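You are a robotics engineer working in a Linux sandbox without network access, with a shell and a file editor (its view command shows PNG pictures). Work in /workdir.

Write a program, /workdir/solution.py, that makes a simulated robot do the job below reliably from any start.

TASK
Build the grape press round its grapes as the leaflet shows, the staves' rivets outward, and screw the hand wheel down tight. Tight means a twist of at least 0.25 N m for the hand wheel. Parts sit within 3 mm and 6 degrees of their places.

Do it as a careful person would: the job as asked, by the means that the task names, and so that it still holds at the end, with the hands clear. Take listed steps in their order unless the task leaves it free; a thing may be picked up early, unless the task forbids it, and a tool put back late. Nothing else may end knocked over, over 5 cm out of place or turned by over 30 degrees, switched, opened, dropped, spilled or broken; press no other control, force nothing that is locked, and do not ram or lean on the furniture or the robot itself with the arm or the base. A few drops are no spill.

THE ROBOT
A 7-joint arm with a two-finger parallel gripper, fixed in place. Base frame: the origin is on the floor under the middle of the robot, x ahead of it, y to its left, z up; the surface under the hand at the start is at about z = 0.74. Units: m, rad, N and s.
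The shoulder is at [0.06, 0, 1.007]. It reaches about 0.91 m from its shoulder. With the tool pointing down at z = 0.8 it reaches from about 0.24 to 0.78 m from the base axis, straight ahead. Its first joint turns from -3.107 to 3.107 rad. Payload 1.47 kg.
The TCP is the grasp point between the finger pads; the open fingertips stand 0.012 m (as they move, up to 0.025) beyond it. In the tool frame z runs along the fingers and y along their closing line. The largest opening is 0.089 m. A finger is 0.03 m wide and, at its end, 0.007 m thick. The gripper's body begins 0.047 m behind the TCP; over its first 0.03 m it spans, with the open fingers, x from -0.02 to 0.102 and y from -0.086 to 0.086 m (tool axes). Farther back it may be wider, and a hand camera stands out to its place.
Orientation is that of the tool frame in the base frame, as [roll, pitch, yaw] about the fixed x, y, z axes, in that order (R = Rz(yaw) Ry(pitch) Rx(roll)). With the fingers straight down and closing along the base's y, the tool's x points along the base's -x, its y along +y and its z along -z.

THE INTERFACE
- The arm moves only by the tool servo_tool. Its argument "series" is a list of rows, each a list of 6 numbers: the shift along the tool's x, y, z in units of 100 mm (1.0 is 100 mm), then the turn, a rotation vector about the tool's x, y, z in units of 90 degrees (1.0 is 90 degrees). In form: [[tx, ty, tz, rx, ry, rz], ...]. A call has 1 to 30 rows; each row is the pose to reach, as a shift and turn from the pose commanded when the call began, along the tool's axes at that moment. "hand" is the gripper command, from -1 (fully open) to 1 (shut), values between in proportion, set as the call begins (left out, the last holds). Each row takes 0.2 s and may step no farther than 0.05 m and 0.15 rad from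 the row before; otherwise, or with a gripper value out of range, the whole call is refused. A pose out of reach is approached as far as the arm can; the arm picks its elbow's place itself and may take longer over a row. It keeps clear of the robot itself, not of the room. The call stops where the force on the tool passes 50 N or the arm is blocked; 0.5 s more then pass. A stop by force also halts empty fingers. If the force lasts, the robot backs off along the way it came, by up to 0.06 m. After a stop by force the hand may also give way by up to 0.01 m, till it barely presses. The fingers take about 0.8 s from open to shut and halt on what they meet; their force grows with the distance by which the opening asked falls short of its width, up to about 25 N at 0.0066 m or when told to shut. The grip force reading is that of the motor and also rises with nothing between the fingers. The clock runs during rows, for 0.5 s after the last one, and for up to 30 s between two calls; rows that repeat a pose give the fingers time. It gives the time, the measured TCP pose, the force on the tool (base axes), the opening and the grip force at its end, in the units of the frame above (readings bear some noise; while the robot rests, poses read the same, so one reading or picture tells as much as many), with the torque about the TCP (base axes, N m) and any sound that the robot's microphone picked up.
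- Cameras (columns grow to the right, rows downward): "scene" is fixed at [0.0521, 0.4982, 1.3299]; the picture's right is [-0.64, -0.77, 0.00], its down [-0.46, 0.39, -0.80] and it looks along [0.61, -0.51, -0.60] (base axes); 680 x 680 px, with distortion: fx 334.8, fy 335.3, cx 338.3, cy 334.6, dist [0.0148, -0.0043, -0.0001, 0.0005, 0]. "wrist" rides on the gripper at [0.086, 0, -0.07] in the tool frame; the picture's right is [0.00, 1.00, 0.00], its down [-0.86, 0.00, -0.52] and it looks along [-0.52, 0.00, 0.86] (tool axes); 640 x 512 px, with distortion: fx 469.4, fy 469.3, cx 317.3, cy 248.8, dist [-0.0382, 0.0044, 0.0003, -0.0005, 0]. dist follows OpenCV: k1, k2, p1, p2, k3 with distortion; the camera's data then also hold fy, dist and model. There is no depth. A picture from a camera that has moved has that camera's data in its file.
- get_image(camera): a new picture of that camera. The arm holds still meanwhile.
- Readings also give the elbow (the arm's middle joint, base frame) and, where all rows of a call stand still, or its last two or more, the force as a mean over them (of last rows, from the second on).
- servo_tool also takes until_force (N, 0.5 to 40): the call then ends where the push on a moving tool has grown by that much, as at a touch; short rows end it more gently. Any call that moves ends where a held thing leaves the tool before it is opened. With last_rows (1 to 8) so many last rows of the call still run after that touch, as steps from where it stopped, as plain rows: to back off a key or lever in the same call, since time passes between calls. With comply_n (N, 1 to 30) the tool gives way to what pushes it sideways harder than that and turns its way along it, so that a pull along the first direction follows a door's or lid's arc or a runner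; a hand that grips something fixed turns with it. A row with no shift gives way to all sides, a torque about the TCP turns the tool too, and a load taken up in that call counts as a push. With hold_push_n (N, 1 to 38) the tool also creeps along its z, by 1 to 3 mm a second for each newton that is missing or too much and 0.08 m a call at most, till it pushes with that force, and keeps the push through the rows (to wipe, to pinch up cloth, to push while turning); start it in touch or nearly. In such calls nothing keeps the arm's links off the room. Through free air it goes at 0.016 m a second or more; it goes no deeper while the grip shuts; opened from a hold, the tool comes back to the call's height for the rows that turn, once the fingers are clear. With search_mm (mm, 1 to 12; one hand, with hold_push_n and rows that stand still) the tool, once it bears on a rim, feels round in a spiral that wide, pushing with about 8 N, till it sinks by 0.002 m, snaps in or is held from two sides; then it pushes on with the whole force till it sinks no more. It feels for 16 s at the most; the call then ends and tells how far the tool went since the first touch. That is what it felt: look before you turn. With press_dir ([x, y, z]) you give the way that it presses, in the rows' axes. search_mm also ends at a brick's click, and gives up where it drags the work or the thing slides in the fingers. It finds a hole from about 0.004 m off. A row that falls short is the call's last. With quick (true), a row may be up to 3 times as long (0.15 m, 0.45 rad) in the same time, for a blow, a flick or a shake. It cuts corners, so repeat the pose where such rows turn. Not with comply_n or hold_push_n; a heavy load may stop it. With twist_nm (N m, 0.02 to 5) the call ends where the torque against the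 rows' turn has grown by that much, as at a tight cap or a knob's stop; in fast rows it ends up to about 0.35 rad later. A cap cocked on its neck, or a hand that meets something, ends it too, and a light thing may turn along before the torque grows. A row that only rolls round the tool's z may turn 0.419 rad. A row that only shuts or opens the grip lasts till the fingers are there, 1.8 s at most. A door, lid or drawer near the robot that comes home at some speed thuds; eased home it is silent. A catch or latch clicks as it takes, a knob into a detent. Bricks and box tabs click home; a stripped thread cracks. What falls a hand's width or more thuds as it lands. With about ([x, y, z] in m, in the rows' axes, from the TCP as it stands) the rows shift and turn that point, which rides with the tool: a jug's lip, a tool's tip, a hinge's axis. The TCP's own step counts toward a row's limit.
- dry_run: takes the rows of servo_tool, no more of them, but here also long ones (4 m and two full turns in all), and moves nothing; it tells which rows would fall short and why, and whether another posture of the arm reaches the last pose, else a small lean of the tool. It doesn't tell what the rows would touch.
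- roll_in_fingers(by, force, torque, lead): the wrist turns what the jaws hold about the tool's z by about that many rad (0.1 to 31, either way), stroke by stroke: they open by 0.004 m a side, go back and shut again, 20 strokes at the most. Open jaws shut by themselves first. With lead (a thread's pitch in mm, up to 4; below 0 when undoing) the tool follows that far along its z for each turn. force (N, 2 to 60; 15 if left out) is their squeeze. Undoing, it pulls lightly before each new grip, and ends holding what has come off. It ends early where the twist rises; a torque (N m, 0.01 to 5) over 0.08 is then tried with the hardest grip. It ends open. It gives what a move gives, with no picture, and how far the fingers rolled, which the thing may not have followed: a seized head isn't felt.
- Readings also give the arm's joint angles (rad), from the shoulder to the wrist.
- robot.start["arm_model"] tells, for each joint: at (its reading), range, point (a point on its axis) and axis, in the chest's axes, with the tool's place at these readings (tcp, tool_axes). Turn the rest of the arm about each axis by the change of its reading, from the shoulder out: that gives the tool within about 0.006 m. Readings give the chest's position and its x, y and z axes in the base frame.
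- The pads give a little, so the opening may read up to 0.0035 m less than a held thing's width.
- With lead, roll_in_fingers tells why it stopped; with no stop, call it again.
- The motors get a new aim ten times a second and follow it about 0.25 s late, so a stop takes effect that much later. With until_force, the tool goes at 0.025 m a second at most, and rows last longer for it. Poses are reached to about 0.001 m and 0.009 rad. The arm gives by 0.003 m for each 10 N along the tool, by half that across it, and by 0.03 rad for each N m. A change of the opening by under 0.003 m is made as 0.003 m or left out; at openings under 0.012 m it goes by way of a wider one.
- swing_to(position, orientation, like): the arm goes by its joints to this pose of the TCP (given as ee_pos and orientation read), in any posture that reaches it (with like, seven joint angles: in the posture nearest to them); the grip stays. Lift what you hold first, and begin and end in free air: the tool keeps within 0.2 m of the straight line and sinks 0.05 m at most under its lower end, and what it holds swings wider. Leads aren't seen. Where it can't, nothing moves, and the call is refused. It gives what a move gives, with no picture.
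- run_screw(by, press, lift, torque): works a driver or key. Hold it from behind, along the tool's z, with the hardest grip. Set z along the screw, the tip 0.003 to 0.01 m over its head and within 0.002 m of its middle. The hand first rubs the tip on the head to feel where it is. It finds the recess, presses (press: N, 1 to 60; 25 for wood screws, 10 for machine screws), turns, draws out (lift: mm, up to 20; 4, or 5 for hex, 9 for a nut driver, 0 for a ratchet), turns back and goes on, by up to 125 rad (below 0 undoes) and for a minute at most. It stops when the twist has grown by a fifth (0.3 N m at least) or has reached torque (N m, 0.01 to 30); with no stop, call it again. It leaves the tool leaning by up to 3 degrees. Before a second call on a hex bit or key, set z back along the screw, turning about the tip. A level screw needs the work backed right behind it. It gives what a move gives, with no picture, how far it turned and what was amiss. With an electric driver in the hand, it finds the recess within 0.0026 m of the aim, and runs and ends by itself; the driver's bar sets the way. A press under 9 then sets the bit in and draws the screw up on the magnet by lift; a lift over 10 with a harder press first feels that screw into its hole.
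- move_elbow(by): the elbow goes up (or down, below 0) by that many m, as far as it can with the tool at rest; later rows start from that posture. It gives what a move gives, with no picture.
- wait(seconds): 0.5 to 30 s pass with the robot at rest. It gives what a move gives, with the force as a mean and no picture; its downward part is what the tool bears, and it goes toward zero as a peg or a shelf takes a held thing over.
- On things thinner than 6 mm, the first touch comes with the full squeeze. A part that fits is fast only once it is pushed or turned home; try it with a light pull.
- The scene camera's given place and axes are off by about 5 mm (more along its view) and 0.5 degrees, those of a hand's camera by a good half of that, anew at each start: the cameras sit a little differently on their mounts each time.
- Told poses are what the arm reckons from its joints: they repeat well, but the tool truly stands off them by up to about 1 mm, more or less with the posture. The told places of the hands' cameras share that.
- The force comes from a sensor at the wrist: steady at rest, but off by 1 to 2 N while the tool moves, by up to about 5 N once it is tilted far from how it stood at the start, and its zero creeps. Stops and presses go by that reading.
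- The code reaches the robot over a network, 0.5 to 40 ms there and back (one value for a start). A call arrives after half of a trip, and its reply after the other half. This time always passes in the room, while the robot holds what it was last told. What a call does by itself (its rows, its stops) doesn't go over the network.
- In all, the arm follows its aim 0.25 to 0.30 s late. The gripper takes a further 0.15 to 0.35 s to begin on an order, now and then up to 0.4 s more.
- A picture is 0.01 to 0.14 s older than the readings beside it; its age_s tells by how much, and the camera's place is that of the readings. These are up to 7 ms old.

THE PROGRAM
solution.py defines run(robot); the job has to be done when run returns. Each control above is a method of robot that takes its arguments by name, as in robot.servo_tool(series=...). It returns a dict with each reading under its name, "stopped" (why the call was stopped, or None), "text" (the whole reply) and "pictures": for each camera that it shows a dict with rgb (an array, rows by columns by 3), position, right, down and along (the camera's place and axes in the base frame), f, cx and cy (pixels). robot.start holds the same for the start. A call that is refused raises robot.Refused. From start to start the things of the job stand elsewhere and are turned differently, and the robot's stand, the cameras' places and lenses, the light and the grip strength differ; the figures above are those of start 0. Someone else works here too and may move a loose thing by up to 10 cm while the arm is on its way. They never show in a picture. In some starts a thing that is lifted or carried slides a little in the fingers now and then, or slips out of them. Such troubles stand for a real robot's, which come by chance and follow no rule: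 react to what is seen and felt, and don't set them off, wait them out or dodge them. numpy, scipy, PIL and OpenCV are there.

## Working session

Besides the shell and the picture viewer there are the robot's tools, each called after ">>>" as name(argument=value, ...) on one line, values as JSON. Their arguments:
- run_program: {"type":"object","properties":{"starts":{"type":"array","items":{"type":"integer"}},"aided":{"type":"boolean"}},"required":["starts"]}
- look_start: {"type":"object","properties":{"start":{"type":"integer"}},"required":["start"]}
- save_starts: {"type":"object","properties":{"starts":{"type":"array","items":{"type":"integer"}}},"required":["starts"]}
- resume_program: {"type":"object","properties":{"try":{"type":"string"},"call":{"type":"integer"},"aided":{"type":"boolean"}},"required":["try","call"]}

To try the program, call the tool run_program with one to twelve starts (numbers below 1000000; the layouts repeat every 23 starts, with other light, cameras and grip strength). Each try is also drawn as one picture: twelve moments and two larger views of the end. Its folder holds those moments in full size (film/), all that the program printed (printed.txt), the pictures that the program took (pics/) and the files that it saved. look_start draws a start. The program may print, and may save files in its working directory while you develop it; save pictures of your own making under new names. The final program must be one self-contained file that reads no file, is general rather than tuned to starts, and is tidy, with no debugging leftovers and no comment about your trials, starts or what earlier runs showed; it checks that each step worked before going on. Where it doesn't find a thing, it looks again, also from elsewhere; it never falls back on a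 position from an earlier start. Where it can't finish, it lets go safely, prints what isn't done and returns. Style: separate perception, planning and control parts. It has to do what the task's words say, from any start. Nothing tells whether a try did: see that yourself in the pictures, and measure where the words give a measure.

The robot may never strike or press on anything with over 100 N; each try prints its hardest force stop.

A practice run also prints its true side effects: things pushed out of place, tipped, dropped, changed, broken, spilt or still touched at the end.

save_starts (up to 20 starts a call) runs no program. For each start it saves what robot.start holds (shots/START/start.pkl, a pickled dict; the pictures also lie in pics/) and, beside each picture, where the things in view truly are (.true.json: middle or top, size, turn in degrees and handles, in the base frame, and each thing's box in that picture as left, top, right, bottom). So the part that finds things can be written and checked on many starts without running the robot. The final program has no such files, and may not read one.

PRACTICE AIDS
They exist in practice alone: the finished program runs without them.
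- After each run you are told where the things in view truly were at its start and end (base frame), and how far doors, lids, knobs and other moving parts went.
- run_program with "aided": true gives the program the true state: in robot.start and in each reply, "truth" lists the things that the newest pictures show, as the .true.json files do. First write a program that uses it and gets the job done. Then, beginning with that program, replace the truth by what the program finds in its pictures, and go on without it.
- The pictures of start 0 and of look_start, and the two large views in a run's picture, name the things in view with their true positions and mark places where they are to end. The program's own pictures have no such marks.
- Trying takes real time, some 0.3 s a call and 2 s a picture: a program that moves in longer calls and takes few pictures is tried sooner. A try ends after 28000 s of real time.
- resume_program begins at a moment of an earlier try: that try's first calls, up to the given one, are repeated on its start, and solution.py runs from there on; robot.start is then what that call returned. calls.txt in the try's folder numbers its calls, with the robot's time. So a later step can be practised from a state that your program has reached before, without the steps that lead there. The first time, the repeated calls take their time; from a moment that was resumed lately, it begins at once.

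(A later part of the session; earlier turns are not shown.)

```bash
cd /workdir && cat src/e_*
```

```text
# ======================================================================================
# Planning: grips, places and paths
# ======================================================================================

class Room:
    """What is known to stand on the table."""

    def __init__(self):
        self.things = []
        self.press = None
        self.held = None              # the thing in the fingers, which is in nobody's way
        self.table = None             # a patch of the table on which things were seen to stand

    def add(self, kind, pose, **details):
        self.things.append(Thing(kind, pose, **details))
        return self.things[-1]

    def without(self, *left_out):
        return [thing for thing in self.things if thing not in (self.held, *left_out)]

    def of_kind(self, *kinds):
        return [thing for thing in self.things if thing.kind in kinds]

    def loose(self, kind):
        return [thing for thing in self.of_kind(kind) if not thing.place]

    def open_places(self, step):
        return [place for place in step.places if all(t.place is not place for t in self.things)]

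    def open_steps(self):
        return [step for step in STEPS if self.open_places(step)]

    def goals(self, step):
        """The open places of a step, each with every pose in which a part fills it."""
        return [(place, self.press.pose * place * Pose.flat(0, 0, 0, fold * 2 * np.pi / step.kind.folds))
                for place in self.open_places(step) for fold in range(step.kind.folds)]

    def note_place(self, thing):
        """Notes the place that the thing fills, if any, and tells whether there is one."""
        step, thing.place = next(step for step in STEPS if step.kind is thing.kind), None
        for place, goal in self.goals(step):
            turning = turn_vector(thing.pose.R @ goal.R.T) * (1, 1, not step.spins)
            if (np.linalg.norm(thing.middle - goal(thing.shape.middle)) < step.slack
                    and np.linalg.norm(turning) < 0.075):
                thing.place = place
        return thing.place is not None

    def loosen_above(self, thing):
        """What was built in after the thing has to be seen to again."""
        kinds = [step.kind for step in STEPS]
        for other in self.of_kind(*kinds[kinds.index(thing.kind) + 1:]):
            other.place = None

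    def staves_in(self, rack):
        return [thing for thing in self.things if thing.rack is rack]

    def set_pose(self, thing, pose):
        """Notes where a thing is seen, and with it the staves that it holds."""
        if np.linalg.norm(pose(thing.shape.middle) - thing.middle) > 15 * MM:
            thing.failed_holds.clear()
        thing.pose = pose
        for stave in self.staves_in(thing):
            stave.pose = pose * stave.slot

    @staticmethod
    def on_table(thing):
        return bounds(thing.shape, thing.pose)[0][2] < TABLE + 3 * MM

    def stands_free(self, thing):
        """Whether the thing stands flat on the table, where it may be pushed about."""
        return thing.kind not in (PRESS, LEAFLET, STAVE) and thing.pose.tilt < 0.05 and self.on_table(thing)

    def mark_table(self):
        corners = np.vstack([thing.pose(thing.shape.corners)[:, :2] for thing in self.things])
        self.table = Solid(np.vstack([level(corners, 0), level(corners, 2)]))

    def clearance(self, points, limit, ignored=()):
        """How far the points are from the nearest thing, up to limit."""
        things = self.without(*ignored)
        if not things:
            return limit
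        boxes = np.array([bounds(thing.shape, thing.pose) for thing in things]) + [[-limit], [limit]]
        rows = np.ascontiguousarray(points.T)
        met = np.all((boxes[:, 0] < rows.max(axis=1)) & (boxes[:, 1] > rows.min(axis=1)), axis=1)
        for k in np.flatnonzero(met):
            near = points[np.all((rows > boxes[k, 0, :, None]) & (rows < boxes[k, 1, :, None]), axis=0)]
            if len(near):
                limit = min(limit, things[k].shape.distance(things[k].pose.inverse()(near)).min())
        return limit


@dataclass(eq=False)
class Grip:
    """A way to take a thing."""
    thing: Thing
    width: float
    hold: Pose                # the tool in the thing's frame
    tool: Pose = None         # the tool as it takes the thing
    opening: float = 0.0      # of the fingers as they come down
    margin: float = 0.0       # room that they keep from other things
    cost: float = 0.0
    slant: tuple = (0, 0, 0)      # level shift from which the fingers come in over their last stretch
    escape: tuple = (0, 0, 0)     # level shift that frees the thing before it is lifted

    STRETCH = 25 * MM

    def way_in(self, pose):
        """A pose straight over the grip, moved onto the line along which the fingers come in."""
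        return pose.shifted(np.multiply(self.slant, min((pose.p[2] - self.tool.p[2]) / self.STRETCH, 1)))

    @property
    def entry(self):
        return self.tool.shifted(self.slant)

    @property
    def release(self):
        return max(self.width + 4.5 * MM, 15 * MM)

    @property
    def play(self):
        """How far the thing may swing between the pads: widely, if it is taken off its middle."""
        lever = self.tool.R @ (self.hold.inverse()(self.thing.shape.middle) - UP * 14 * MM)
        return 0.9 if abs(np.cross(lever, UP) @ self.tool.R[:, 1]) > 15 * MM else 0.15

    def load(self):
        """Points on the thing, in the tool frame."""
        return self.hold.inverse()(self.thing.shape.surface(4 * MM))

    def bulk(self):
        """Points on the thing and on the gripper that holds it, in the tool frame."""
        return np.vstack([self.load(), gripper_points(round(self.width / MM))])


@dataclass(eq=False)
class Move:
    """A grip and where it takes the thing: to a place in the press, or aside onto the table."""
    grip: Grip
    goal: Pose
    place: Pose = None
    tipped: bool = False
    drop: float = 0.0
    slides: bool = False      # whether the thing slides there instead of being lifted

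    def followed(self):
        """The same move if its thing is seen only a little off from where it was planned, or None."""
        tool = self.grip.thing.pose * self.grip.hold
        if self.slides or not near(tool, self.grip.tool, 4 * MM, 0.05):
            return None
        return replace(self, grip=replace(self.grip, tool=tool))

    @property
    def tool(self):
        """The tool as it lets go: the thing is then `drop` too high where it is held.

        A tipped thing's far foot is set a little short, since it slides on as the thing drops."""
        if not self.tipped:
            return (self.goal * self.grip.hold).raised(self.drop)
        held_at, half_size = self.grip.hold.p[0], self.grip.thing.shape.half_size
        far_end = np.array([-np.copysign(half_size[0], held_at), 0, 1.5 * half_size[2]])
        tip = (0, 0, 0, 0, self.drop / (far_end[0] - held_at), 0)
        return self.goal * nudged(self.grip.hold, far_end, tip)


def leaning_hold(pitch, width):
    """The tool in a pinch's frame, leaning about the closing line, its lowest part at the origin."""
    axes = tool_axes(0, pitch)
    tip = np.array([np.clip(14 * pitch, -8, 8), 0, 15 * abs(np.sin(pitch))]) * MM
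    return Pose(tip - axes[:, 2] * fingertip(width), axes)


class Planner:
    PITCHES = (0, 0.12, -0.12, 0.24, -0.24, 0.38, -0.38, 0.52, 0.66, 0.8, 0.92, 1.04, 1.14)
    STEEPEST = 1.2            # lean of the tool
    AMPLE = 4 * MM            # room round the gripper
    LIFT = 40 * MM
    PATH_MARGIN = 10 * MM
    CARRY_MARGIN = 26 * MM    # a thing that is carried may slide in the fingers

    def __init__(self, kinematics, room):
        self.kinematics, self.room = kinematics, room

    def reaches(self, tool):
        """Whether the arm gets there with its wrist and forearm clear."""
        joints, radius = self.kinematics.solve(tool), self.kinematics.LINK_RADIUS
        if joints is None:
            return False
        balls = self.kinematics.links(joints)
        return balls[:, 2].min() > TABLE + radius and self.room.clearance(balls, radius) >= radius

    def clear(self, points, tools, margin, ignored=()):
        """Whether points that ride with the tool keep off the things at all these poses."""
        return all(self.room.clearance(tool(points), margin, ignored) >= margin for tool in tools)

    def gripper_fits(self, tool, grip, opening, margin, detour=lambda pose: pose):
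        """Whether the gripper can come down to the pose and work its fingers there."""
        shut, wide = (gripper_points(round(width / MM)) for width in (grip.width, opening))
        column = [detour(tool.raised(height * MM)) for height in (0, 7, 15, 25, 45, 70, 100)]
        return (tool(shut)[:, 2].min() > TABLE + 0.5 * MM
                and self.clear(shut, column[:1], margin, [grip.thing])
                and self.clear(wide, column, margin, [grip.thing]))

    # ---- taking a thing

    def grips(self, thing, use, margin):
        """All ways to take the thing as it lies, whether they can be done or not."""
        found = []
        for pinch in thing.kind.pinches:
            frame = thing.pose * pinch.pose
            if frame.R[2, 2] < -0.1 or abs(frame.R[2, 1]) > 0.87 or use not in pinch.uses:
                continue
            for side, pitch, skew in product((0, np.pi), self.PITCHES, pinch.skews):
                hold = pinch.pose * Pose.flat(0, 0, 0, side) * leaning_hold(pitch, pinch.width)
                tool = nudged(thing.pose, frame.p, (0, 0, 0, 0, 0, skew)) * hold
                opening = (pinch.width + 30 * MM * abs(np.sin(skew))) / np.cos(skew) + 4.5 * margin
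                cost = pinch.cost + 2 * lean_of(tool) - 2 * min(tool.R[2, 0], 0) + 3 * abs(skew)
                cost += roll_of(tool) ** 2 / 8 + 1 - frame.R[2, 2]
                cost += 2 * sum(near(hold, failed, 15 * MM, 0.6) for failed in thing.failed_holds)
                if opening < FULL_OPENING and lean_of(tool) < self.STEEPEST:
                    found.append(Grip(thing, pinch.width, hold, tool, max(opening, 16 * MM), margin, cost))
        return sorted(found, key=lambda grip: grip.cost)

    def can_enter(self, grip):
        """Whether the open fingers get round the thing; finds the slant at which they do."""
        thing, tool, wide = grip.thing, grip.tool, gripper_points(round(grip.opening / MM))
        steepest = UP - tool.R[:, 1] * tool.R[2, 1]
        for way in (steepest, -tool.R[:, 2]):
            grip.slant = way / way[2] * (1, 1, 0) * grip.STRETCH
            passing = [grip.way_in(tool.raised(height * MM))(wide) for height in (10, 25, 50)]
            if (self.gripper_fits(tool, grip, grip.opening, grip.margin, grip.way_in)
                    and thing.shape.distance(thing.pose.inverse()(np.vstack(passing))).min() > 0):
                return self.reaches(grip.entry.raised(self.LIFT))
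        return False

    @lru_cache(maxsize=3000)
    def can_take(self, grip):
        """Whether the grip can be done; finds the shift that frees a thing under an overhang."""
        thing, fingers = grip.thing, gripper_points(round(grip.width / MM))
        if not (thing.shape.distance(grip.hold(fingers)).min() > -2.2 * MM
                and self.can_enter(grip) and self.reaches(grip.tool)):
            return False
        if thing.rack:
            return True
        low, carried = grip.tool.raised(2 * MM), grip.bulk()
        leeway = self.room.clearance(low(carried), 3.5 * MM, [thing]) - 0.5 * MM
        shifts = [np.zeros(3)] + [heading(k * np.pi / 6) * length * MM
                                  for length in (12, 24, 40, 60) for k in range(12)]
        for shift in shifts:
            slide = [low.shifted(shift * s) for s in (0.25, 0.5, 0.75)]
            rise = [low.shifted(shift).raised(height * MM) for height in range(0, 60, 8)]
            if (self.clear(carried, rise, leeway, [thing])
                    and self.clear(carried, slide, min(leeway, 0.0), [thing]) and self.reaches(rise[3])):
                grip.escape = shift
                return True
        return False

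    # ---- setting it down

    def can_set(self, move, largest_drop=0.0, margin=2 * MM):
        """Whether the move can end as planned; finds the least drop that lets the fingers open."""
        for move.drop in np.arange(0, largest_drop + 0.5 * MM, MM):
            if self.gripper_fits(move.tool, move.grip, move.grip.release, margin):
                return self.reaches(move.tool) and self.reaches(move.tool.raised(2 * self.LIFT))
        return False

    def moves_into(self, grips, step):
        """All moves of these grips to the places in the press that no stray part blocks."""
        strays = [thing for thing in self.room.without(*{grip.thing for grip in grips})
                  if not (thing.place or thing is self.room.press)]
        found = []
        for place, goal in self.room.goals(step):
            column = np.vstack([goal.raised(height * MM)(step.kind.shape.core) for height in (0, 30)])
            if self.room.clearance(column, 0.0, self.room.without(*strays)) >= 0:
                found += [Move(grip, goal, place, step.tipped) for grip in grips
                          if lean_of(goal * grip.hold) <= step.lean]
        return sorted(found, key=lambda move: move.grip.cost + 2 * lean_of(move.tool)
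                      + roll_of(move.tool) ** 2 / 8)

    def direct_move(self, thing, step, margin):
        for move in self.moves_into(self.grips(thing, "build", margin), step):
            if self.can_take(move.grip) and self.can_set(move, step.drop):
                return move
        return None

    def free_spots(self, thing, up):
        """Free places on the table; the roomy ones, far from its edges and near by come first."""
        corners, found = thing.kind.resting(up)(thing.shape.corners), []
        size = np.linalg.norm(corners[:, :2], axis=1).max()
        for angle, radius in product(np.arange(-1.1, 1.1, 0.05), np.arange(0.36, 0.66, 0.03)):
            spot = SHOULDER + heading(angle) * radius + UP * TABLE
            column = spot + np.outer([4, 14, 30, 45, 100], UP) * MM
            room = self.room.clearance(column, size + 60 * MM, [thing]) - size
            inland = min(-self.room.table.distance(spot)[0] - size / 2, 0.13)
            if room > 5 * MM and inland > 10 * MM:
                found.append((np.linalg.norm(spot - thing.middle) / 8 - room - inland / 2, spot))
        spots = []
        for _, spot in sorted(found, key=lambda pair: pair[0]):
            if all(np.linalg.norm(spot - other) > 45 * MM for other in spots):
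                spots.append(spot)
        return spots[:12]

    def moves_aside(self, grip, up, spots):
        """Moves that set the gripped thing down on the table with that axis upward."""
        rest = grip.thing.kind.resting(up)
        if lean_of(rest * grip.hold) > self.STEEPEST:
            return
        for spot in spots:
            moves = [Move(grip, Pose.flat(*spot, yaw) * rest) for yaw in np.arange(12) * np.pi / 6]
            yield from islice((move for move in sorted(moves, key=lambda move: roll_of(move.tool))
                               if self.clear(grip.load(), [move.tool], 5 * MM, [grip.thing])
                               and self.can_set(move, margin=5 * MM)), 4)

    def staging_move(self, thing, up, margin, onward):
        """A move to a spot on the table from where onward() finds a further move."""
        spots, rest, was = self.free_spots(thing, up), thing.kind.resting(up), (thing.pose, thing.rack)
        grips = sorted((grip for grip in self.grips(thing, "aside", margin)
                        if lean_of(rest * grip.hold) <= self.STEEPEST),
                       key=lambda grip: grip.cost + 3 * lean_of(rest * grip.hold) ** 2)
        for grip in islice(filter(self.can_take, grips), 4):
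            for move in islice(self.moves_aside(grip, up, spots), 12):
                thing.pose, thing.rack = move.goal, None
                further = onward()
                thing.pose, thing.rack = was
                if further:
                    return move
        return None

    def righting_move(self, thing, step, margin):
        """A move that stands the thing where it can be taken from straight above and built in."""
        upright = replace(step, lean=min(step.lean, 0.25))
        return self.staging_move(thing, UP, margin, lambda: self.direct_move(thing, upright, self.AMPLE))

    def laying_move(self, thing, step, margin):
        """A move that lays the thing where it can be righted."""
        for up in sorted(thing.kind.ups, key=lambda up: -thing.pose.R[2] @ up)[:3]:
            move = self.staging_move(thing, up, margin, lambda: self.righting_move(thing, step, self.AMPLE))
            if move:
                return move
        return None

    def shoving_move(self, thing, step):
        """A move that slides the thing home from a little beside its place."""
        goals = [(place, goal) for place, goal in self.room.goals(step)
                 if near(goal, thing.pose, 20 * MM, 0.3) and abs(goal.p[2] - thing.pose.p[2]) < 2.5 * MM]
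        if not goals:
            return None
        for grip, (place, goal) in product(self.grips(thing, "shove", MM), goals):
            move = Move(grip, goal, place, slides=True)
            if (self.gripper_fits(grip.tool, grip, grip.opening, 0.3 * MM)
                    and self.can_set(move, margin=0.3 * MM)):
                return move
        place, goal = goals[0]
        ends = [thing.shape.middle + X * thing.shape.half_size[0] * share for share in (0.7, -0.7)]
        pushes = [(end, way * (way @ (goal(end) - thing.pose(end))))
                  for end in ends for way in thing.pose.R.T[:2]]
        end, shift = max(pushes, key=lambda push: np.linalg.norm(push[1]))
        return self.raking_move(thing, end, thing.pose.shifted(shift), 1.0 * MM, place)

    def rakes(self, thing, point, way):
        """Poses in which the shut fingers lean over the thing's rear edge, to push that point on."""
        skin = thing.pose(thing.shape.surface(3 * MM))
        behind = Pose.flat(*point[:2], skin[:, 2].max(), np.arctan2(-way[1], -way[0]))
        styles = product((8, 2.2), (0, 8, -8, 16, -16), np.arange(-5, 7) * np.pi / 6, (0.38, -0.38, 0.52, -0.52, 0.8, 1.04))
        for depth, aside, skew, pitch in sorted(styles, key=lambda style: (
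                abs(style[2]) + abs(style[3] - 0.1) + abs(style[1]) / 20 - style[0] / 6)):
            if depth < 4 and abs(skew) > 0.1:
                continue
            tool = (behind * Pose.flat(thing.shape.radius + 40 * MM, aside * MM, -depth * MM,
                                       skew + np.pi * (pitch < 0)) * leaning_hold(pitch, 0.0))
            for _ in range(8):
                gap = finger_shape(0).distance(tool.inverse()(skin)).min()
                tool = tool.shifted(way * gap)
            if gap < 0.2 * MM:
                yield tool

    def raking_move(self, thing, point, goal, margin, place=None):
        """A move in which the shut fingers push a point of the thing to where the goal has it."""
        shift = (goal(point) - thing.pose(point)) * (1, 1, 0)
        for contact in self.rakes(thing, thing.pose(point), unit(shift)):
            start = contact.shifted(-unit(shift) * (margin + 1.5 * MM))
            grip = Grip(thing, 0.0, goal.inverse() * contact.shifted(shift), start)
            move = Move(grip, goal, place, slides=True)
            way = straight(start, move.tool, 10 * MM)
            if (self.gripper_fits(start, grip, 0.0, margin) and self.reaches(start.raised(self.LIFT))
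                    and self.clear(gripper_points(0), way, margin, [thing])
                    and all(map(self.reaches, [start] + way))):
                return move
        return None

    def dragging_move(self, thing, goals):
        """A move that pinches the thing and drags it to the first of the goals that it can."""
        grips = list(islice((grip for grip in self.grips(thing, "drag", 1.5 * MM)
                             if self.can_enter(grip) and self.reaches(grip.tool)), 6))
        for goal, grip in product(goals, grips):
            move = Move(grip, goal, slides=True)
            way = straight(grip.tool, move.tool, 10 * MM)
            if self.clear(gripper_points(round(grip.width / MM)), way, MM, [thing]) and self.can_set(move):
                return move
        return None

    def can_slide(self, thing, goal):
        """Whether nothing is in the way as the thing slides to the goal, and it stays on the table."""
        way = [between(thing.pose, goal, share) for share in (0.3, 0.65, 1)]
        return (self.room.table.distance(goal(thing.shape.middle))[0] < -40 * MM
                and self.clear(thing.shape.core, way, -2 * MM, [thing]))

    def freeing_move(self, thing):
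        """A move that drags or pushes a low thing over the table, to gain it room."""
        def room_at(spot):
            from_tray = np.linalg.norm((spot - self.room.press.pose.p)[:2]) - TRAY_RADIUS
            return (self.room.clearance(spot + np.outer([0, 0.035, 0.1], UP), 0.12, [thing])
                    + 2 * min(from_tray, 40 * MM)
                    - 2 * max(abs(np.linalg.norm((spot - SHOULDER)[:2]) - 0.52), 0.17))

        def worth(pose):
            return np.sort([room_at(spot) for spot in pose(ends)]) @ (0.5, 1)

        def gainful(pushes):
            return [(point, goal) for point, goal in sorted(pushes, key=lambda push: -worth(push[1]))
                    if worth(goal) > worth(thing.pose) + 6 * MM and self.can_slide(thing, goal)]

        shape = thing.shape
        if bounds(shape, thing.pose)[1][2] > TABLE + 40 * MM or not self.room.on_table(thing):
            return None
        ends = shape.middle + np.outer([0.8, -0.8], shape.half_size * (shape.half_size == shape.half_size.max()))
        square = thing.pose.R[:, np.argmin(np.abs(thing.pose.R[2]))]
        shifts = [[(shape.middle, thing.pose.shifted(turn(UP * k * np.pi / 6) @ square * length * MM))
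                   for length in (70, 35, 20)] for k in range(12)]
        swings = [(end, nudged(thing.pose, thing.middle, np.r_[0, 0, 0, UP * angle]))
                  for end, angle in product(ends, (0.45, -0.45, 0.3, -0.3))]
        pushes = sum(shifts[::3], swings) if thing.kind in (STAVE, BLOCK) else sum(shifts, [])
        moves = (self.raking_move(thing, point, goal, 3 * MM) for point, goal in gainful(pushes))
        return (self.dragging_move(thing, [goal for _, goal in gainful(sum(shifts, []))])
                or next(filter(None, moves), None))

    def next_move(self, thing, step):
        """The move that brings the thing most nearly to its place, or None."""
        plans = product((self.AMPLE, 1.5 * MM), (self.direct_move, self.righting_move, self.laying_move))
        return (self.shoving_move(thing, step)
                or next(filter(None, (plan(thing, step, margin) for margin, plan in plans)), None)
                or self.freeing_move(thing))

    def parking_move(self, grip):
        """A move that sets the gripped thing down anywhere, turning it as little as can be."""
        kind = grip.thing.kind
        up = min((UP, *kind.ups), key=lambda up: lean_of(kind.resting(up) * grip.hold))
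        return next(self.moves_aside(grip, up, self.free_spots(grip.thing, up)), None)

    def nudging_move(self, rack):
        """A move that drags an empty rack a little way from the press."""
        away = unit((rack.middle - self.room.press.middle) * (1, 1, 0)) * 35 * MM
        goals = [rack.pose.shifted(turn(UP * angle) @ away) for angle in (0, 0.5, -0.5, 1, -1)]
        return self.dragging_move(rack, [goal for goal in goals if self.clear(
            rack.shape.surface(4 * MM), [goal], 2 * MM, [rack])])

    def clearing_move(self, thing):
        """A move that takes the thing out of the way."""
        if thing.kind is RACK:
            return None if self.room.staves_in(thing) else self.nudging_move(thing)
        grips = islice(filter(self.can_take, self.grips(thing, "aside", 1.5 * MM)), 4)
        return next(filter(None, map(self.parking_move, grips)), None)

    def plan(self, step, preferred=None):
        """A move for a part of the step (strays and near ones first), or for what is in its way."""
        parts = sorted(self.room.loose(step.kind), key=lambda part: (
            part is not preferred, part.rack is not None, np.linalg.norm((part.middle - SHOULDER)[:2])))
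        spots = np.array([thing.middle for thing in parts + [self.room.press]])
        in_the_way = sorted((thing for thing in self.room.things
                             if thing.kind.pinches and not (thing.place or thing.rack or thing.made_way)
                             and np.linalg.norm(spots - thing.middle, axis=1).min() < 0.13),
                            key=lambda thing: (thing is not preferred, -thing.middle[2]))
        moves = chain((self.next_move(part, step) for part in parts), map(self.clearing_move, in_the_way))
        return next(filter(None, moves), None)

    # ---- getting there

    def lifted(self, tool, height):
        """The pose at that height, drawn in toward the robot as far as its reach needs."""
        for inward in np.arange(0, 0.13, 0.015):
            pose = Pose((*tool.p[:2], height), tool.R).shifted(-heading(azimuth(tool.p)) * inward)
            if self.kinematics.solve(pose) is not None:
                return pose
        return None

    def route(self, start, goal, points, margin):
        """The two corners of the lowest clear path up, over and down, or None."""
        cramped = [2 * self.room.clearance(end(points), 2 * MM) - 3 * MM for end in (start, goal)]
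        for height in np.arange(max(start.p[2], goal.p[2]), 1.25, 0.015):
            first = start if height - start.p[2] < MM else self.lifted(start, height)
            last = goal if height - goal.p[2] < MM else self.lifted(goal, height)
            if first is None or last is None:
                return None
            over = arc(first, last, 12 * MM)
            if (self.clear(points, over, margin)
                    and all(pose(points)[:, 2].min() > TABLE + 0.75 * margin for pose in over)
                    and self.clear(points, straight(start, first, 12 * MM), cramped[0])
                    and self.clear(points, straight(last, goal, 12 * MM), cramped[1])
                    and all(self.reaches(pose) for pose in over[2:-1:4])):
                return first, last
        return None

    def hover(self, tool, points, least, margin=PATH_MARGIN):
        """The lowest pose, at least so far over this one, that is free all round and above."""
        for height in np.arange(least, 0.2, 5 * MM):
            column = [tool.raised(height + extra * MM) for extra in (0, 20, 40, 60)]
            if self.clear(points, column, margin):
                return self.lifted(tool, tool.p[2] + height)
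        return None

    def viewpoint(self, target, distance, roll=0.0, pitch=0.5):
        """A pose that aims the camera at the target, as near to that roll and pitch as can be."""
        for share, extra in product((1, 0.6, 0.3, 0), (0, 0.2, -0.2, 0.4, -0.4)):
            tool = Pose(R=tool_axes(azimuth(target) + roll * share, pitch + extra))
            camera = tool * CAMERA_MOUNT
            tool = tool.shifted(target - camera((0, 0, distance)))
            if self.reaches(tool) and self.clear(gripper_points(89), [tool], 15 * MM):
                return tool
        return None
```

```bash
cd /workdir && cat src/g_*
```

```text
# ======================================================================================
# Control: looking about
# ======================================================================================

class Scout:
    """Takes the camera round and keeps the room's list of things up to date."""

    FOUND = 0.5               # silhouette score from which a part counts as seen
    RACK_FOUND = 0.3
    PRESENT = 0.55            # share of a part that has to show its colour
    ALL_ROUND = ((0, 0.5), (1.6, 0), (2.4, 0.2), (0, 0.12), (-1.6, 0), (-2.4, 0.2))   # roll, pitch

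    def __init__(self, arm, planner):
        self.arm, self.planner, self.room = arm, planner, planner.room
        self.white, self.mount = None, Pose()

    def shot(self):
        return self.arm.picture(), self.arm.pose, self.arm.opening

    def develop(self, shots):
        return [View(picture, self.white, self.mount, tool, opening)
                for picture, tool, opening in shots]

    def look(self):
        return self.develop([self.shot()])[0]

    def go(self, goal, opening=None, grip=None):
        """Travels clear of all things, with the fingers at that opening or holding the grip."""
        if self.arm.elbow_astray and not grip:
            self.perch()
        self.travel(goal, opening, grip)

    def travel(self, goal, opening, grip=None):
        if grip:
            points, margin = grip.bulk(), Planner.CARRY_MARGIN
        else:
            points, margin = gripper_points(round(max(opening, self.arm.opening) / MM)), Planner.PATH_MARGIN
        corners = goal and self.planner.route(self.arm.pose, goal, points, margin)
        if not corners:
            raise Setback("there is no clear path")
        first, last = corners
        if np.linalg.norm(first.p - self.arm.pose.p) > MM:
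            self.arm.move(first)
        self.arm.sweep(last, opening)
        if last is not goal:
            self.arm.move(goal)

    @staticmethod
    def high_pose(angle, pitch=0.0):
        return Pose(SHOULDER + heading(angle) * 0.53 + UP * (TABLE + 0.43), tool_axes(angle, pitch))

    def perch(self):
        """Goes high over the table, and brings the elbow up there."""
        pose = self.high_pose(np.clip(azimuth(self.arm.pose.p), -0.8, 0.8), 0.4)
        self.travel(pose, self.arm.opening)
        self.arm.swing(pose, self.planner.kinematics.solve(pose))

    def shot_of(self, target, distance, roll=0.0, pitch=0.5):
        self.go(self.planner.viewpoint(target, distance, roll, pitch), FULL_OPENING)
        return self.shot()

    def views_round(self, spot, angles=ALL_ROUND, distance=0.35):
        """Views of a spot, from those of the sides that can be got to."""
        shots = []
        for angle in angles:
            with noting_setbacks("looking round"):
                shots.append(self.shot_of(spot, distance, *angle))
        return self.develop(shots) or [self.look()]

    def sweep_table(self, spread=0.8):
        """Pictures of the whole table; the tool has to be high above it."""
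        angles = np.linspace(-spread, spread, 9) * (-1 if self.arm.pose.p[1] > 0 else 1)
        poses = [self.high_pose(angle, 0.4 if k % 2 else 0.8) for k, angle in enumerate(angles)]
        self.arm.swing(poses[0], self.planner.kinematics.solve(poses[0]))
        shots = []
        for pose in poses:
            self.arm.sweep(pose, FULL_OPENING)
            shots.append(self.shot())
        return shots

    # ---- the first survey

    def survey(self):
        shots = self.sweep_table()
        self.white = table_colour([picture for picture, _, _ in shots])
        if not self.find_furniture(self.develop(shots)):
            shots += self.sweep_table(1.1)
            if not self.find_furniture(self.develop(shots)):
                raise Setback("the press and its two racks weren't found")
        shots += self.calibrate_on_press(shots)
        views = self.develop(shots)
        for rack in self.room.loose(RACK):
            self.orient_rack(rack, views)
        for step in STEPS[1:]:
            self.find_parts(step.kind, len(step.places), views)
        self.room.mark_table()

    def find_furniture(self, views):
        room = self.room
        room.things = []
        for score, pose in Finder(views, []).anywhere(PRESS)[:1]:
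            if score > self.FOUND:
                room.press = room.add(PRESS, pose)
        for score, pose in Finder(views, room.things).anywhere(PRINTS, np.linspace(-1, 1, 21))[:1]:
            if score > self.RACK_FOUND:
                room.add(LEAFLET, pose)
        for score, pose in Finder(views, room.things).anywhere(stocked_rack(RACK_SLOTS))[:2]:
            if score > self.RACK_FOUND:
                rack = room.add(RACK, pose)
                for slot in RACK_SLOTS:
                    room.add(STAVE, pose * slot, rack=rack, slot=slot)
        return room.press in room.things and len(room.loose(RACK)) == 2

    def calibrate_on_press(self, earlier):
        """Looks at the press from all round, for its pose and for the camera's true seat."""
        press, others = self.room.press, self.room.without(self.room.press)
        shots = [self.shot_of(press.pose(UP * 60 * MM), 0.35, *angle) for angle in self.ALL_ROUND]
        press.pose, self.mount, fit = calibrate(self.develop(earlier + shots), press, others)
        if fit < 0.6:
            raise Setback("the press couldn't be measured")
        views = self.develop(shots)
        press.pose = max((press.pose * Pose(R=socket.R) for socket in SOCKETS),
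                         key=lambda pose: spout_and_feet_seen(views, pose))
        return shots

    def orient_rack(self, rack, views):
        """Finds out which way the rivets face, looking from the rack's ends if need be."""
        others = self.room.without(rack, *self.room.staves_in(rack))
        outward = np.sign((rack.pose.p - self.room.press.pose.p) @ rack.pose.R[:, 0])
        ends = [rack.pose((side * outward * 70 * MM, 0, 0)) for side in (1, -1)]
        while True:
            ways = [refine(views, Thing(stocked_rack(RACK_SLOTS), rack.pose * Pose.flat(0, 0, 0, yaw)),
                           others)[0] for yaw in (0, np.pi)]
            rivets = [rivets_seen(views, [Thing(STAVE, way * slot) for slot in RACK_SLOTS], others)
                      for way in ways]
            if (max(rivets) > 0.02 and min(rivets) < 0.01) or not ends:
                return self.room.set_pose(rack, ways[int(np.argmax(rivets))])
            views = views + self.develop([self.shot_of(ends.pop(0) + UP * 60 * MM, 0.3)])

    def find_parts(self, kind, count, views):
        """Adds up to so many parts of the kind that the views show."""
        for score, pose in Finder(views, self.room.things).anywhere(kind)[:count]:
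            if score > self.FOUND:
                self.room.add(kind, refine(views, Thing(kind, pose), self.room.things)[0])

    # ---- looking again

    def relocate(self, thing, views, reach, swing):
        """Measures the thing anew if it is within reach of where it was; tells whether it is."""
        whole = thing.rack or thing
        staves = self.room.staves_in(whole)
        kind = stocked_rack(tuple(stave.slot for stave in staves)) if staves else whole.kind
        others = self.room.without(whole, *staves)
        finder, swing = Finder(views, others), min(swing, np.pi / whole.kind.folds)
        score, pose = finder.near(kind, whole.pose, reach, np.arange(-swing, swing + 0.01, 0.1))
        if reach > 20 * MM:
            score, pose = finder.near(kind, pose, 15 * MM, np.linspace(-0.15, 0.15, 7))
        if score < (self.RACK_FOUND if whole.kind is RACK else self.FOUND):
            return False
        self.room.set_pose(whole, refine(views, Thing(kind, pose), others, reaches=(10, 6, 4, 2, 2))[0])
        return True

    def refresh(self, views):
        """Measures anew those things on the table that don't show where they were."""
        for thing in filter(self.room.stands_free, self.room.without()):
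            if colour_seen(views, thing, self.room.without(thing)) < 0.8:
                self.relocate(thing, views, 0.13, np.pi)

    def confirm(self, thing):
        """Takes a picture from here, and tells whether the thing is about where it was."""
        views, others = [self.look()], self.room.without(thing)
        on_table = thing.rack or self.room.on_table(thing)
        if not (on_table and self.relocate(thing, views, 10 * MM, 0.1)):
            pose, fit = refine(views, thing, others, (2 * MM, 2 * MM, 0, 0, 0, 0.03))
            if fit > 0.3 and not thing.rack:
                thing.pose = pose
            elif on_table:
                return False
        return colour_seen(views, thing, others) > self.PRESENT

    def find_moved(self, thing):
        """Looks for a thing that has been pushed about on the table; tells whether it is found."""
        if not self.room.stands_free(thing.rack or thing):
            return False
        views = self.views_round(thing.middle, self.ALL_ROUND[:2], 0.42)
        return (self.relocate(thing, views, 0.13, np.pi)
                and colour_seen(views, thing, self.room.without(thing)) > self.PRESENT)

    def pick_out(self, thing, views, centre, reach, cell):
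        """Adds a part that lies anyhow within reach of the centre; tells whether it is found."""
        kind, known = thing.kind, self.room.without()
        self.refresh(views)
        for spot in Carving(views, known, kind, centre, reach, cell).bright_spots():
            central = np.linalg.norm(spot - centre) < 90 * MM and len(views) <= len(self.ALL_ROUND)
            close = views if central else self.views_round(spot)
            self.refresh([] if central else close)
            pose = Carving(close, known, kind, spot, 2 * kind.shape.radius + 15 * MM, 3 * MM).best_pose()
            if pose and colour_seen(close, Thing(kind, pose), known) > self.PRESENT:
                self.room.things.append(thing)
                self.room.set_pose(thing, pose)
                self.room.note_place(thing)
                return True
        return False

    def find_fallen(self, thing):
        """Looks all round for a thing that may lie anyhow; forgets it unless it is found."""
        self.room.things.remove(thing)
        thing.rack = None
        over_press = np.linalg.norm((thing.middle - self.room.press.middle)[:2]) < 0.1
        spot = np.array([*thing.middle[:2], TABLE + (0.1 if over_press else 0.04)])
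        return self.pick_out(thing, self.views_round(spot), spot, 0.33, 6 * MM)

    def find_again(self, thing):
        return self.find_moved(thing) or self.find_fallen(thing)

    def search_table(self, kind):
        """Looks over the whole table for one more part of the kind."""
        for spread in (0.9, 1.15, 0.7):
            self.perch()
            views, count = self.develop(self.sweep_table(spread)), len(self.room.things)
            if kind is not STAVE:
                self.find_parts(kind, 1, views)
            if len(self.room.things) > count or self.pick_out(
                    Thing(kind, Pose()), views, (0.55, 0, TABLE), 0.7, 8 * MM):
                return
        raise Impasse(f"no {kind.name} was found")

    # ---- checking the work

    def measure_seat(self, thing, views, least):
        """Measures a part in the press and notes whether it is in its place; tells whether it could."""
        others = self.room.without(thing)
        pose, fit = (thing.pose, 1.0) if thing.kind is STAVE else seat_pose(views, thing, others)
        if fit < least or colour_seen(views, Thing(thing.kind, pose), others) < self.PRESENT:
            return False
        thing.pose = pose
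        self.room.note_place(thing)
        return True

    def check_seat(self, thing, view):
        """Makes sure that a part sits in its place; else it is found, and counts as loose."""
        if self.measure_seat(thing, [view], 0.3) and thing.place:
            return
        views = [view] + self.views_round(thing.middle, self.ALL_ROUND[1:5:3], 0.27)
        if not self.measure_seat(thing, views, 0.3):
            self.find_fallen(thing)

    def inspect_press(self):
        """Sees after a mishap whether the parts that lie free in the press are still in place."""
        room = self.room
        parts = [thing for thing in room.of_kind(PLATE, BLOCK, BRIDGE) if thing.place]
        views = parts and self.views_round(room.press.middle, self.ALL_ROUND[:2] + self.ALL_ROUND[4:5], 0.3)
        for thing in parts:
            if not (self.measure_seat(thing, views, 0.5) or colour_seen(views, thing, room.without(thing)) > 0.3):
                thing.place = None
            if not thing.place:
                return room.loosen_above(thing)
```

```bash
cd /workdir && cat src/h_*; cat dbg.py
```

```text
# ======================================================================================
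# Control: the job
# ======================================================================================

class Builder:
    TOUCH = 5.0               # N
    TIGHT = 0.35              # N m
    PATIENCE = 14             # moves without headway
    PROBES = ((0, 0), (0, 0), (0, 2), (0, -2), (2, 0), (-2, 0))       # mm along the part's x and y

    def __init__(self, robot):
        self.arm, self.room = Arm(robot), Room()
        self.planner = Planner(Kinematics(robot.start), self.room)
        self.scout = Scout(self.arm, self.planner)
        self.grip = None      # on the part that is being handled

    def build(self):
        """Works through the leaflet until it is done, or nothing more comes of trying."""
        self.scout.survey()
        fruitless = best = 0
        while self.room.open_steps() and fruitless < self.PATIENCE:
            step = self.room.open_steps()[0]
            with noting_setbacks(step.kind.name):
                self.advance(step)
            if self.grip:
                self.recover()
            placed = sum(thing.place is not None for thing in self.room.things)
            fruitless, best = 0 if placed > best else fruitless + 1, max(best, placed)

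    def advance(self, step):
        """Moves one part to its place, or to a spot from where it can go there."""
        if not self.room.loose(step.kind):
            return self.scout.search_table(step.kind)
        move = self.approach(step)
        if move.grip.width == 0:
            self.rake(move)
        else:
            self.take(move)
            self.deliver(move, step)
        move.grip.thing.made_way = move.grip.thing.kind is not step.kind
        if move.place and step.kind is not WHEEL:
            self.check_seats(move.grip.thing)

    def deliver(self, move, step):
        if move.slides:
            self.arm.touch(move.tool.raised(move.grip.tool.p[2] - move.tool.p[2]), 3 * self.TOUCH)
        elif move.place:
            self.set_in(move, step)
        else:
            self.set_aside(move)
        if move.place and step.kind is WHEEL:
            self.screw_down(move)
        else:
            self.let_go(move)

    def check_seats(self, thing):
        """Sees that the part sits in its place, and that it hasn't pushed its fellow out of its own."""
        view = self.scout.look()
        fellows = [other for other in self.room.of_kind(thing.kind) if other.place and other.kind is not STAVE]
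        for part in [thing] + fellows:
            self.scout.check_seat(part, view)

    def recover(self):
        """Frees the hand after a setback, and sees where things are now."""
        grip, lifted = self.grip, self.room.held
        with noting_setbacks(grip.thing.kind.name):
            move = self.arm.holding and self.planner.parking_move(grip)
            if move:
                self.set_aside(move)
                self.let_go(move)
        with noting_setbacks(grip.thing.kind.name):
            if self.grip:
                self.let_go_here()
                self.scout.find_again(grip.thing)
            if lifted and np.linalg.norm((lifted.middle - self.room.press.middle)[:2]) < 0.2:
                self.scout.inspect_press()

    def let_go_here(self):
        """Lowers what the fingers may hold until it rests, opens them and rises."""
        arm, grip, lifted = self.arm, self.grip, self.room.held
        self.grip = self.room.held = None
        if arm.holding:
            arm.holding = False
            arm.touch(Pose((*arm.pose.p[:2], TABLE), arm.pose.R), self.TOUCH)
        if lifted:
            lifted.pose = arm.pose * grip.hold.inverse()
        arm.set_fingers(min(max(arm.opening + 6 * MM, grip.release), FULL_OPENING))
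        way_out = straight(arm.pose, arm.pose.raised(60 * MM), 12 * MM)
        if not lifted and near(arm.pose, grip.tool, 6 * MM, 0.1):
            way_out = map(grip.way_in, way_out)
        arm.follow(way_out)

    def withdraw(self):
        if self.grip:
            self.let_go_here()
        self.scout.perch()

    # ---- taking a part

    def approach(self, step):
        """Hovers over a part until fresh pictures bear out the plan; returns the move."""
        thing, sightings = None, 0
        for _ in range(6):
            move = self.planner.plan(step, thing) or (sightings and move.followed())
            if not move:
                self.scout.find_again(thing or self.room.loose(step.kind)[0])
                raise Setback("no grip was found")
            grip, sightings = move.grip, sightings if move.grip.thing is thing else 0
            hover = self.planner.hover(grip.entry, gripper_points(round(grip.opening / MM)), 70 * MM)
            if sightings and hover and near(hover, self.arm.pose, 12 * MM, 0.3):
                return move
            self.scout.go(hover, grip.opening)
            if sightings > 1:
                return move
            thing, was = grip.thing, grip.thing.pose
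            if self.scout.confirm(thing):
                sightings += 1
            elif self.scout.find_again(thing) and not thing.place:
                sightings = 2 if near(thing.pose, was, 4 * MM, 0.1) else 0
            else:
                break
        raise Setback("it isn't where it was seen")

    def take(self, move):
        grip = self.grip = move.grip
        grip.thing.failed_holds.append(grip.hold)         # it counts as failed until it has worked
        self.pinch(grip)
        if not move.slides:
            self.lift(grip)
        grip.thing.failed_holds.clear()

    def descend(self, grip):
        top = Pose((*grip.tool.p[:2], self.arm.aim.p[2]), grip.tool.R)
        self.arm.move(grip.way_in(top), grip.opening)
        self.arm.follow(map(grip.way_in, straight(top, grip.tool, 4.5 * MM)), until_force=self.TOUCH)
        if self.arm.pose.p[2] > grip.tool.p[2] + 2 * MM:
            raise Setback("the fingers met something on their way down")

    def pinch(self, grip):
        arm = self.arm
        self.descend(grip)
        arm.set_fingers(0.0)
        if abs(arm.opening - grip.width) > 3.5 * MM:
            raise Setback(f"the fingers closed to {arm.opening / MM:.0f} mm")
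        grip.hold = grip.hold * grip.tool.inverse() * arm.pose

    def lift(self, grip):
        """Raises the part a little, and puts it back if it doesn't come along as it should."""
        arm, thing = self.arm, grip.thing
        start, width, rack = arm.aim, arm.opening, thing.rack
        arm.holding, self.room.held, thing.rack = True, thing, None
        if np.any(grip.escape):
            arm.move(arm.pose.raised(2 * MM))
            arm.move(arm.pose.shifted(grip.escape))
        caught = arm.touch(arm.pose.raised(22 * MM), 3 * self.TOUCH)
        if caught or abs(arm.opening - width) > 1.2 * MM:
            arm.touch(start, self.TOUCH)
            arm.holding, self.room.held, thing.rack = False, None, rack
            raise Setback("it is caught" if caught else "it slid in the fingers")

    def rake(self, move):
        self.grip = move.grip
        self.descend(move.grip)
        self.arm.touch(move.tool, 3 * self.TOUCH)
        self.rise(move)

    # ---- setting it down

    def carry(self, move, least):
        """Takes the part to over its goal, and sees how it sits in the fingers."""
        grip = move.grip
        self.scout.go(self.planner.hover(move.tool, grip.bulk(), least, Planner.CARRY_MARGIN), grip=grip)
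        grip.hold = hold_seen(self.scout.look(), grip, self.room.without())

    def line_up(self, move, least, probe=(0, 0)):
        """Brings the part, as it sits in the fingers, square over its goal."""
        tool = move.tool.shifted(move.goal.R @ (*probe, 0) * MM)
        hover = self.planner.hover(tool, move.grip.bulk(), least)
        if not (hover and near(hover, self.arm.pose, 0.1, 0.6)):
            raise Setback("it sits askew in the fingers")
        self.arm.move(hover)
        return tool

    def lower(self, move, tool, detour=lambda pose: pose):
        """Lowers the part till it touches; returns how far over its goal that is."""
        touched = self.arm.touch(tool.raised(0 if move.drop else -10 * MM), self.TOUCH, detour)
        if not (touched or move.drop):
            raise Setback("it found nothing to rest on")
        return self.arm.pose.p[2] - tool.p[2]

    def let_go(self, move):
        self.arm.set_fingers(max(move.grip.release, self.arm.opening))
        self.rise(move)

    def rise(self, move):
        move.grip.thing.pose = move.goal
        self.grip = self.room.held = None
        self.arm.move(self.planner.lifted(self.arm.pose, self.arm.pose.p[2] + 90 * MM) or self.arm.pose)

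    def set_aside(self, move):
        self.carry(move, 30 * MM)
        if not self.planner.can_set(move, 3 * MM, MM):
            raise Setback("it sits askew in the fingers")
        self.lower(move, self.line_up(move, 20 * MM))

    def set_in(self, move, step):
        """Lowers the part into its place; where it bears on a rim, tries again a little aside."""
        def lead_in(pose):
            over_entry = (pose.p[2] - move.tool.p[2] - step.entry) / MM
            return pose.shifted(move.goal.R @ X * step.lead_in
                                * np.interp(over_entry, (-25, -8, 8, 25), (0, 1, 1, 0)))

        arm, grip, taken = self.arm, move.grip, move.grip.hold
        for probe in self.PROBES:
            least = max(step.entry - move.drop, 0) + 12 * MM
            self.carry(move, least)
            margins = np.array((2.4, 2.0, 1.5, 1.0) if step.tipped else (1.0,)) * MM
            if not (lean_of(move.goal * grip.hold) < step.lean + 0.15
                    and abs(grip.hold.p[2] - taken.p[2]) < step.slide
                    and any(self.planner.can_set(move, step.drop + 4 * MM, margin) for margin in margins)):
                raise Setback("it sits askew in the fingers")
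            left = self.lower(move, self.line_up(move, least, probe), lead_in)
            if step.tipped:
                arm.settle(move.tool)
            if left < 2.5 * MM or (step.kind is WHEEL and left < step.entry + 1 * MM):
                return
            if step.kind is STAVE and left < step.entry - move.drop - 1 * MM and self.let_sink(move):
                return
            arm.move(arm.pose.raised(10 * MM))
        raise Setback("it doesn't go in")

    def let_sink(self, move):
        """Opens round a stave that is in its socket's mouth and follows it down; takes it again
        if it doesn't sink."""
        self.arm.set_fingers(move.grip.release)
        if not self.arm.touch(move.tool, self.TOUCH):
            return True
        self.arm.set_fingers(0.0)
        self.arm.holding = True
        return False

    # ---- the hand wheel

    def screw_down(self, move):
        """Spins the wheel down its thread; if it binds early, backs it off and tries again."""
        arm, grip = self.arm, move.grip
        for attempt in range(3):
            if attempt:
                arm.touch(Pose(move.tool.p + UP * left, arm.aim.R), self.TOUCH)
                arm.call("roll_in_fingers", by=-2 * np.pi, lead=-2, force=20)
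            for _ in range(5):
                arm.holding = False
                if arm.call("roll_in_fingers", by=4 * np.pi, lead=2, torque=self.TIGHT + 0.05, force=20):
                    break
            tight, left = self.takes_twist(grip), self.height_left(move)
            if tight and abs(left) < 3 * MM:
                break
        self.rise(move)
        self.scout.check_seat(grip.thing, self.scout.look())
        for wheel in self.room.of_kind(WHEEL):
            wheel.place = wheel.place if tight and abs(left) < 3 * MM else None
            if not wheel.place and np.linalg.norm(wheel.pose.p - move.goal.p) < 20 * MM:
                raise Impasse("the hand wheel is on its thread, but didn't come down tight")

    def height_left(self, move):
        """Feels with the shut fingers how far over its place the wheel stands."""
        arm = self.arm
        top = Pose(move.goal(UP * (2 * WHEEL.shape.half_size[2] + fingertip(0.0))), arm.aim.R)
        arm.move(top.raised(25 * MM))
        arm.set_fingers(0.0)
        arm.touch(top.raised(-5 * MM), self.TOUCH)
        left = arm.pose.p[2] - top.p[2]
        arm.move(top.raised(25 * MM))
        arm.set_fingers(move.grip.width + 18 * MM)
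        return left

    def takes_twist(self, grip):
        """Whether the wheel, gripped hard and turned little by little, bears the twist."""
        arm, free, twist = self.arm, self.arm.twist, 0.0
        arm.set_fingers(0.0)
        for _ in range(25 if abs(arm.opening - grip.width) < 3.5 * MM else 0):
            arm.follow([arm.aim * Pose.flat(0, 0, 0, 0.005)] * 2)
            twist = arm.twist - free
            if twist > self.TIGHT:
                break
        arm.set_fingers(grip.width + 14 * MM)
        return twist > self.TIGHT


def run(robot):
    builder = Builder(robot)
    try:
        builder.build()
    except (Setback, Impasse) as trouble:
        print(trouble)
    with noting_setbacks("withdrawing"):
        builder.withdraw()
    missing = [step.kind.name for step in builder.room.open_steps()]
    print(f"Not done: {', '.join(missing)}." if missing else "The press is built and tight.")


# ---------------------------------------------------------------- DEBUG TAIL
import pickle as _pk, json as _js, time as _tm
_log=open('log.txt','w',buffering=1); _S={'n':0,'t':0,'views':[],'room':None,'truth':None}
_print=print
def L(*a): _print(f"[{_S['n']} t{_S['t']:.0f}]",*a,file=_log)
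def print(*a):
    L('PRINT',*a);_S['p']=_S.get('p',0)+1
    if _S['p']<5 or 'Not done' in str(a[0]) or 'is built' in str(a[0]): _print(f"[{_S['n']}]",*[str(x)[:110] for x in a])
def F(p): return f'({p.p[0]*1e3:.1f},{p.p[1]*1e3:.1f},{(p.p[2]-TABLE)*1e3:.1f},{np.degrees(p.yaw):.1f},t{np.degrees(p.tilt):.1f})'
def D(a,b,c=np.zeros(3)): return f'd{((a(c)-b(c))*1e3).round(1).tolist()}r{np.degrees(turn_vector(a.R@b.R.T)).round(1).tolist()}'
_call=Arm.call
def _c(self,control,**k):
    _S['n']+=1
    try: return _call(self,control,**k)
    finally:
        r=self.reading;_S['t']=r['time']
        L(' ',control,len(k.get('series',[])),{a:(round(b,2) if isinstance(b,float) else b) for a,b in k.items() if a not in('series','position','like','orientation')},F(self.pose),'w%.1f'%(r['grip_width']*1e3),'F',r['force'],r['ft_torque'],'J3 %.1f'%r['joint angles'][2],r['stopped'] or '',*[f'SOUND {v}' for a,v in r.items() if 'sound' in a and v])
Arm.call=_c
def _pic(self):
    _S['n']+=1;r=self.robot.get_image(camera='wrist');_S['truth']=r.get('truth')
    room=_S['room'];_S['views'].append(dict(n=_S['n'],tool=(self.pose.p,self.pose.R),opening=self.opening,truth=r.get('truth'),white=_S['scout'].white,mount=(_S['scout'].mount.p,_S['scout'].mount.R),things=[(t.kind.name,t.pose.p,t.pose.R,t.place is not None) for t in room.things]))
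    _pk.dump(_S['views'],open('views.pkl','wb'));L('  picture');return r['pictures']['wrist']
Arm.picture=_pic
def _wrap(o,name,after):
    f=getattr(o,name) if not isinstance(o,dict) else o[name]
    def g(*a,**k):
        t=_tm.process_time();r=f(*a,**k);s=after(r,*a,**k)
        if s: L(name,s,f'{_tm.process_time()-t:.1f}s')
        return r
    o.__setitem__(name,g) if isinstance(o,dict) else setattr(o,name,g)
def _init(r,self,arm,pl): _S['room']=pl.room;_S['scout']=self
_wrap(Scout,'__init__',_init)
_wrap(Finder,'near',lambda r,s,k,g,reach,sw: len(s.views)<3 and f'{k.name} {r[0]:.2f} {D(r[1],g)}')
_wrap(Finder,'anywhere',lambda r,s,k,*a: f'{k.name} '+' '.join(f'{x:.2f}{F(p)}' for x,p in r[:3]))
def _hs(r,v,g,o):
    k,h,w=g.thing.kind,g.hold,g.width
    _S['views'][-1]['hold']=(k.name,h.p,h.R,w,r.p,r.R);_pk.dump(_S['views'],open('views.pkl','wb'))
    return f'{k.name} origin {D(r.inverse(),h.inverse())} at pads {D(r.inverse(),h.inverse(),h(UP*0.014))}'
_wrap(globals(),'hold_seen',_hs)
_wrap(globals(),'calibrate',lambda r,*a: f'{F(r[0])} {(r[1].p*1e3).round(1)} {(turn_vector(r[1].R)*1e3).round(1)} {r[2]:.2f}')
_wrap(globals(),'rivets_seen',lambda r,*a: f'{r:.2f}')
_wrap(Planner,'next_move',lambda r,s,t,*a: f'{t.kind.name} '+('NONE' if r is None else f'from {F(t.pose)} lean {lean_of(r.grip.tool):.2f} roll {roll_of(r.grip.tool):.1f} open {r.grip.opening*1e3:.0f} esc {np.round(r.grip.escape,3)} to {F(r.goal)} drop {r.drop*1e3:.0f} {"ASIDE" if r.place is None else ""}{"SLIDE" if r.slides else ""}'))
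_wrap(Builder,'height_left',lambda r,*a: f'left {r*1e3:.1f}')
_wrap(Builder,'lower',lambda r,*a: f'left {r*1e3:.1f}')
_wrap(globals(),'colour_seen',lambda r,v,t,o: r<0.85 and f'{t.kind.name} {r:.2f}')
def _tr(pose,kind):
    T=[t for v in _S['views'][-6:] for t in v['truth'] or [] if 'centre' in t]
    if not T: return ''
    m=pose(kind.shape.middle);t=min(T,key=lambda t:np.linalg.norm(m-t['centre']))
    return f" | truth {t['name'][:12]} d{((m-t['centre'])*1e3).round(1).tolist()} yaw {t.get('yaw')} tilt {t.get('tilt')}"
_wrap(Carving,'best_pose',lambda r,s: f'{s.kind.name} '+(f'{F(r)} up {r.R[2].round(2).tolist()}{_tr(r,s.kind)}' if r else 'NONE'))
_wrap(globals(),'seat_pose',lambda r,v,t,o: f'{t.kind.name} n{len(v)} fit {r[1]:.2f} {D(r[0],t.pose,t.shape.middle)}{_tr(r[0],t.kind)}')
_wrap(Room,'note_place',lambda r,s,t: not r and f'{t.kind.name} NOT IN PLACE')
_wrap(Planner,'clearing_move',lambda r,s,t: f'{t.kind.name} {F(t.pose)} ASIDE '+(F(r.goal) if r else 'NONE'))
_wrap(Scout,'relocate',lambda r,s,t,v,reach,sw: len(v)>2 and f'REFRESH {t.kind.name} {r} {F(t.pose)}')
_wrap(Planner,'parking_move',lambda r,s,g: f'{g.thing.kind.name} '+(F(r.goal) if r else 'NONE'))
_refine=refine
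def refine(v,t,*a,**k):
    r=_refine(v,t,*a,**k)
    if __import__('sys')._getframe(1).f_code.co_name not in ('fitted','best_pose'): L('refine',f'{t.kind.name} {F(r[0])} fit {r[1]:.2f} {D(r[0],t.pose,t.shape.middle)}')
    return r
_lg=Builder.let_go
def _letgo(self,m):
    if m.tipped: L('release',D(self.arm.pose*m.grip.hold.inverse(),m.goal,m.grip.thing.shape.middle),'held',m.grip.hold.p[0].round(3),'drop',m.drop)
    return _lg(self,m)
Builder.let_go=_letgo
```

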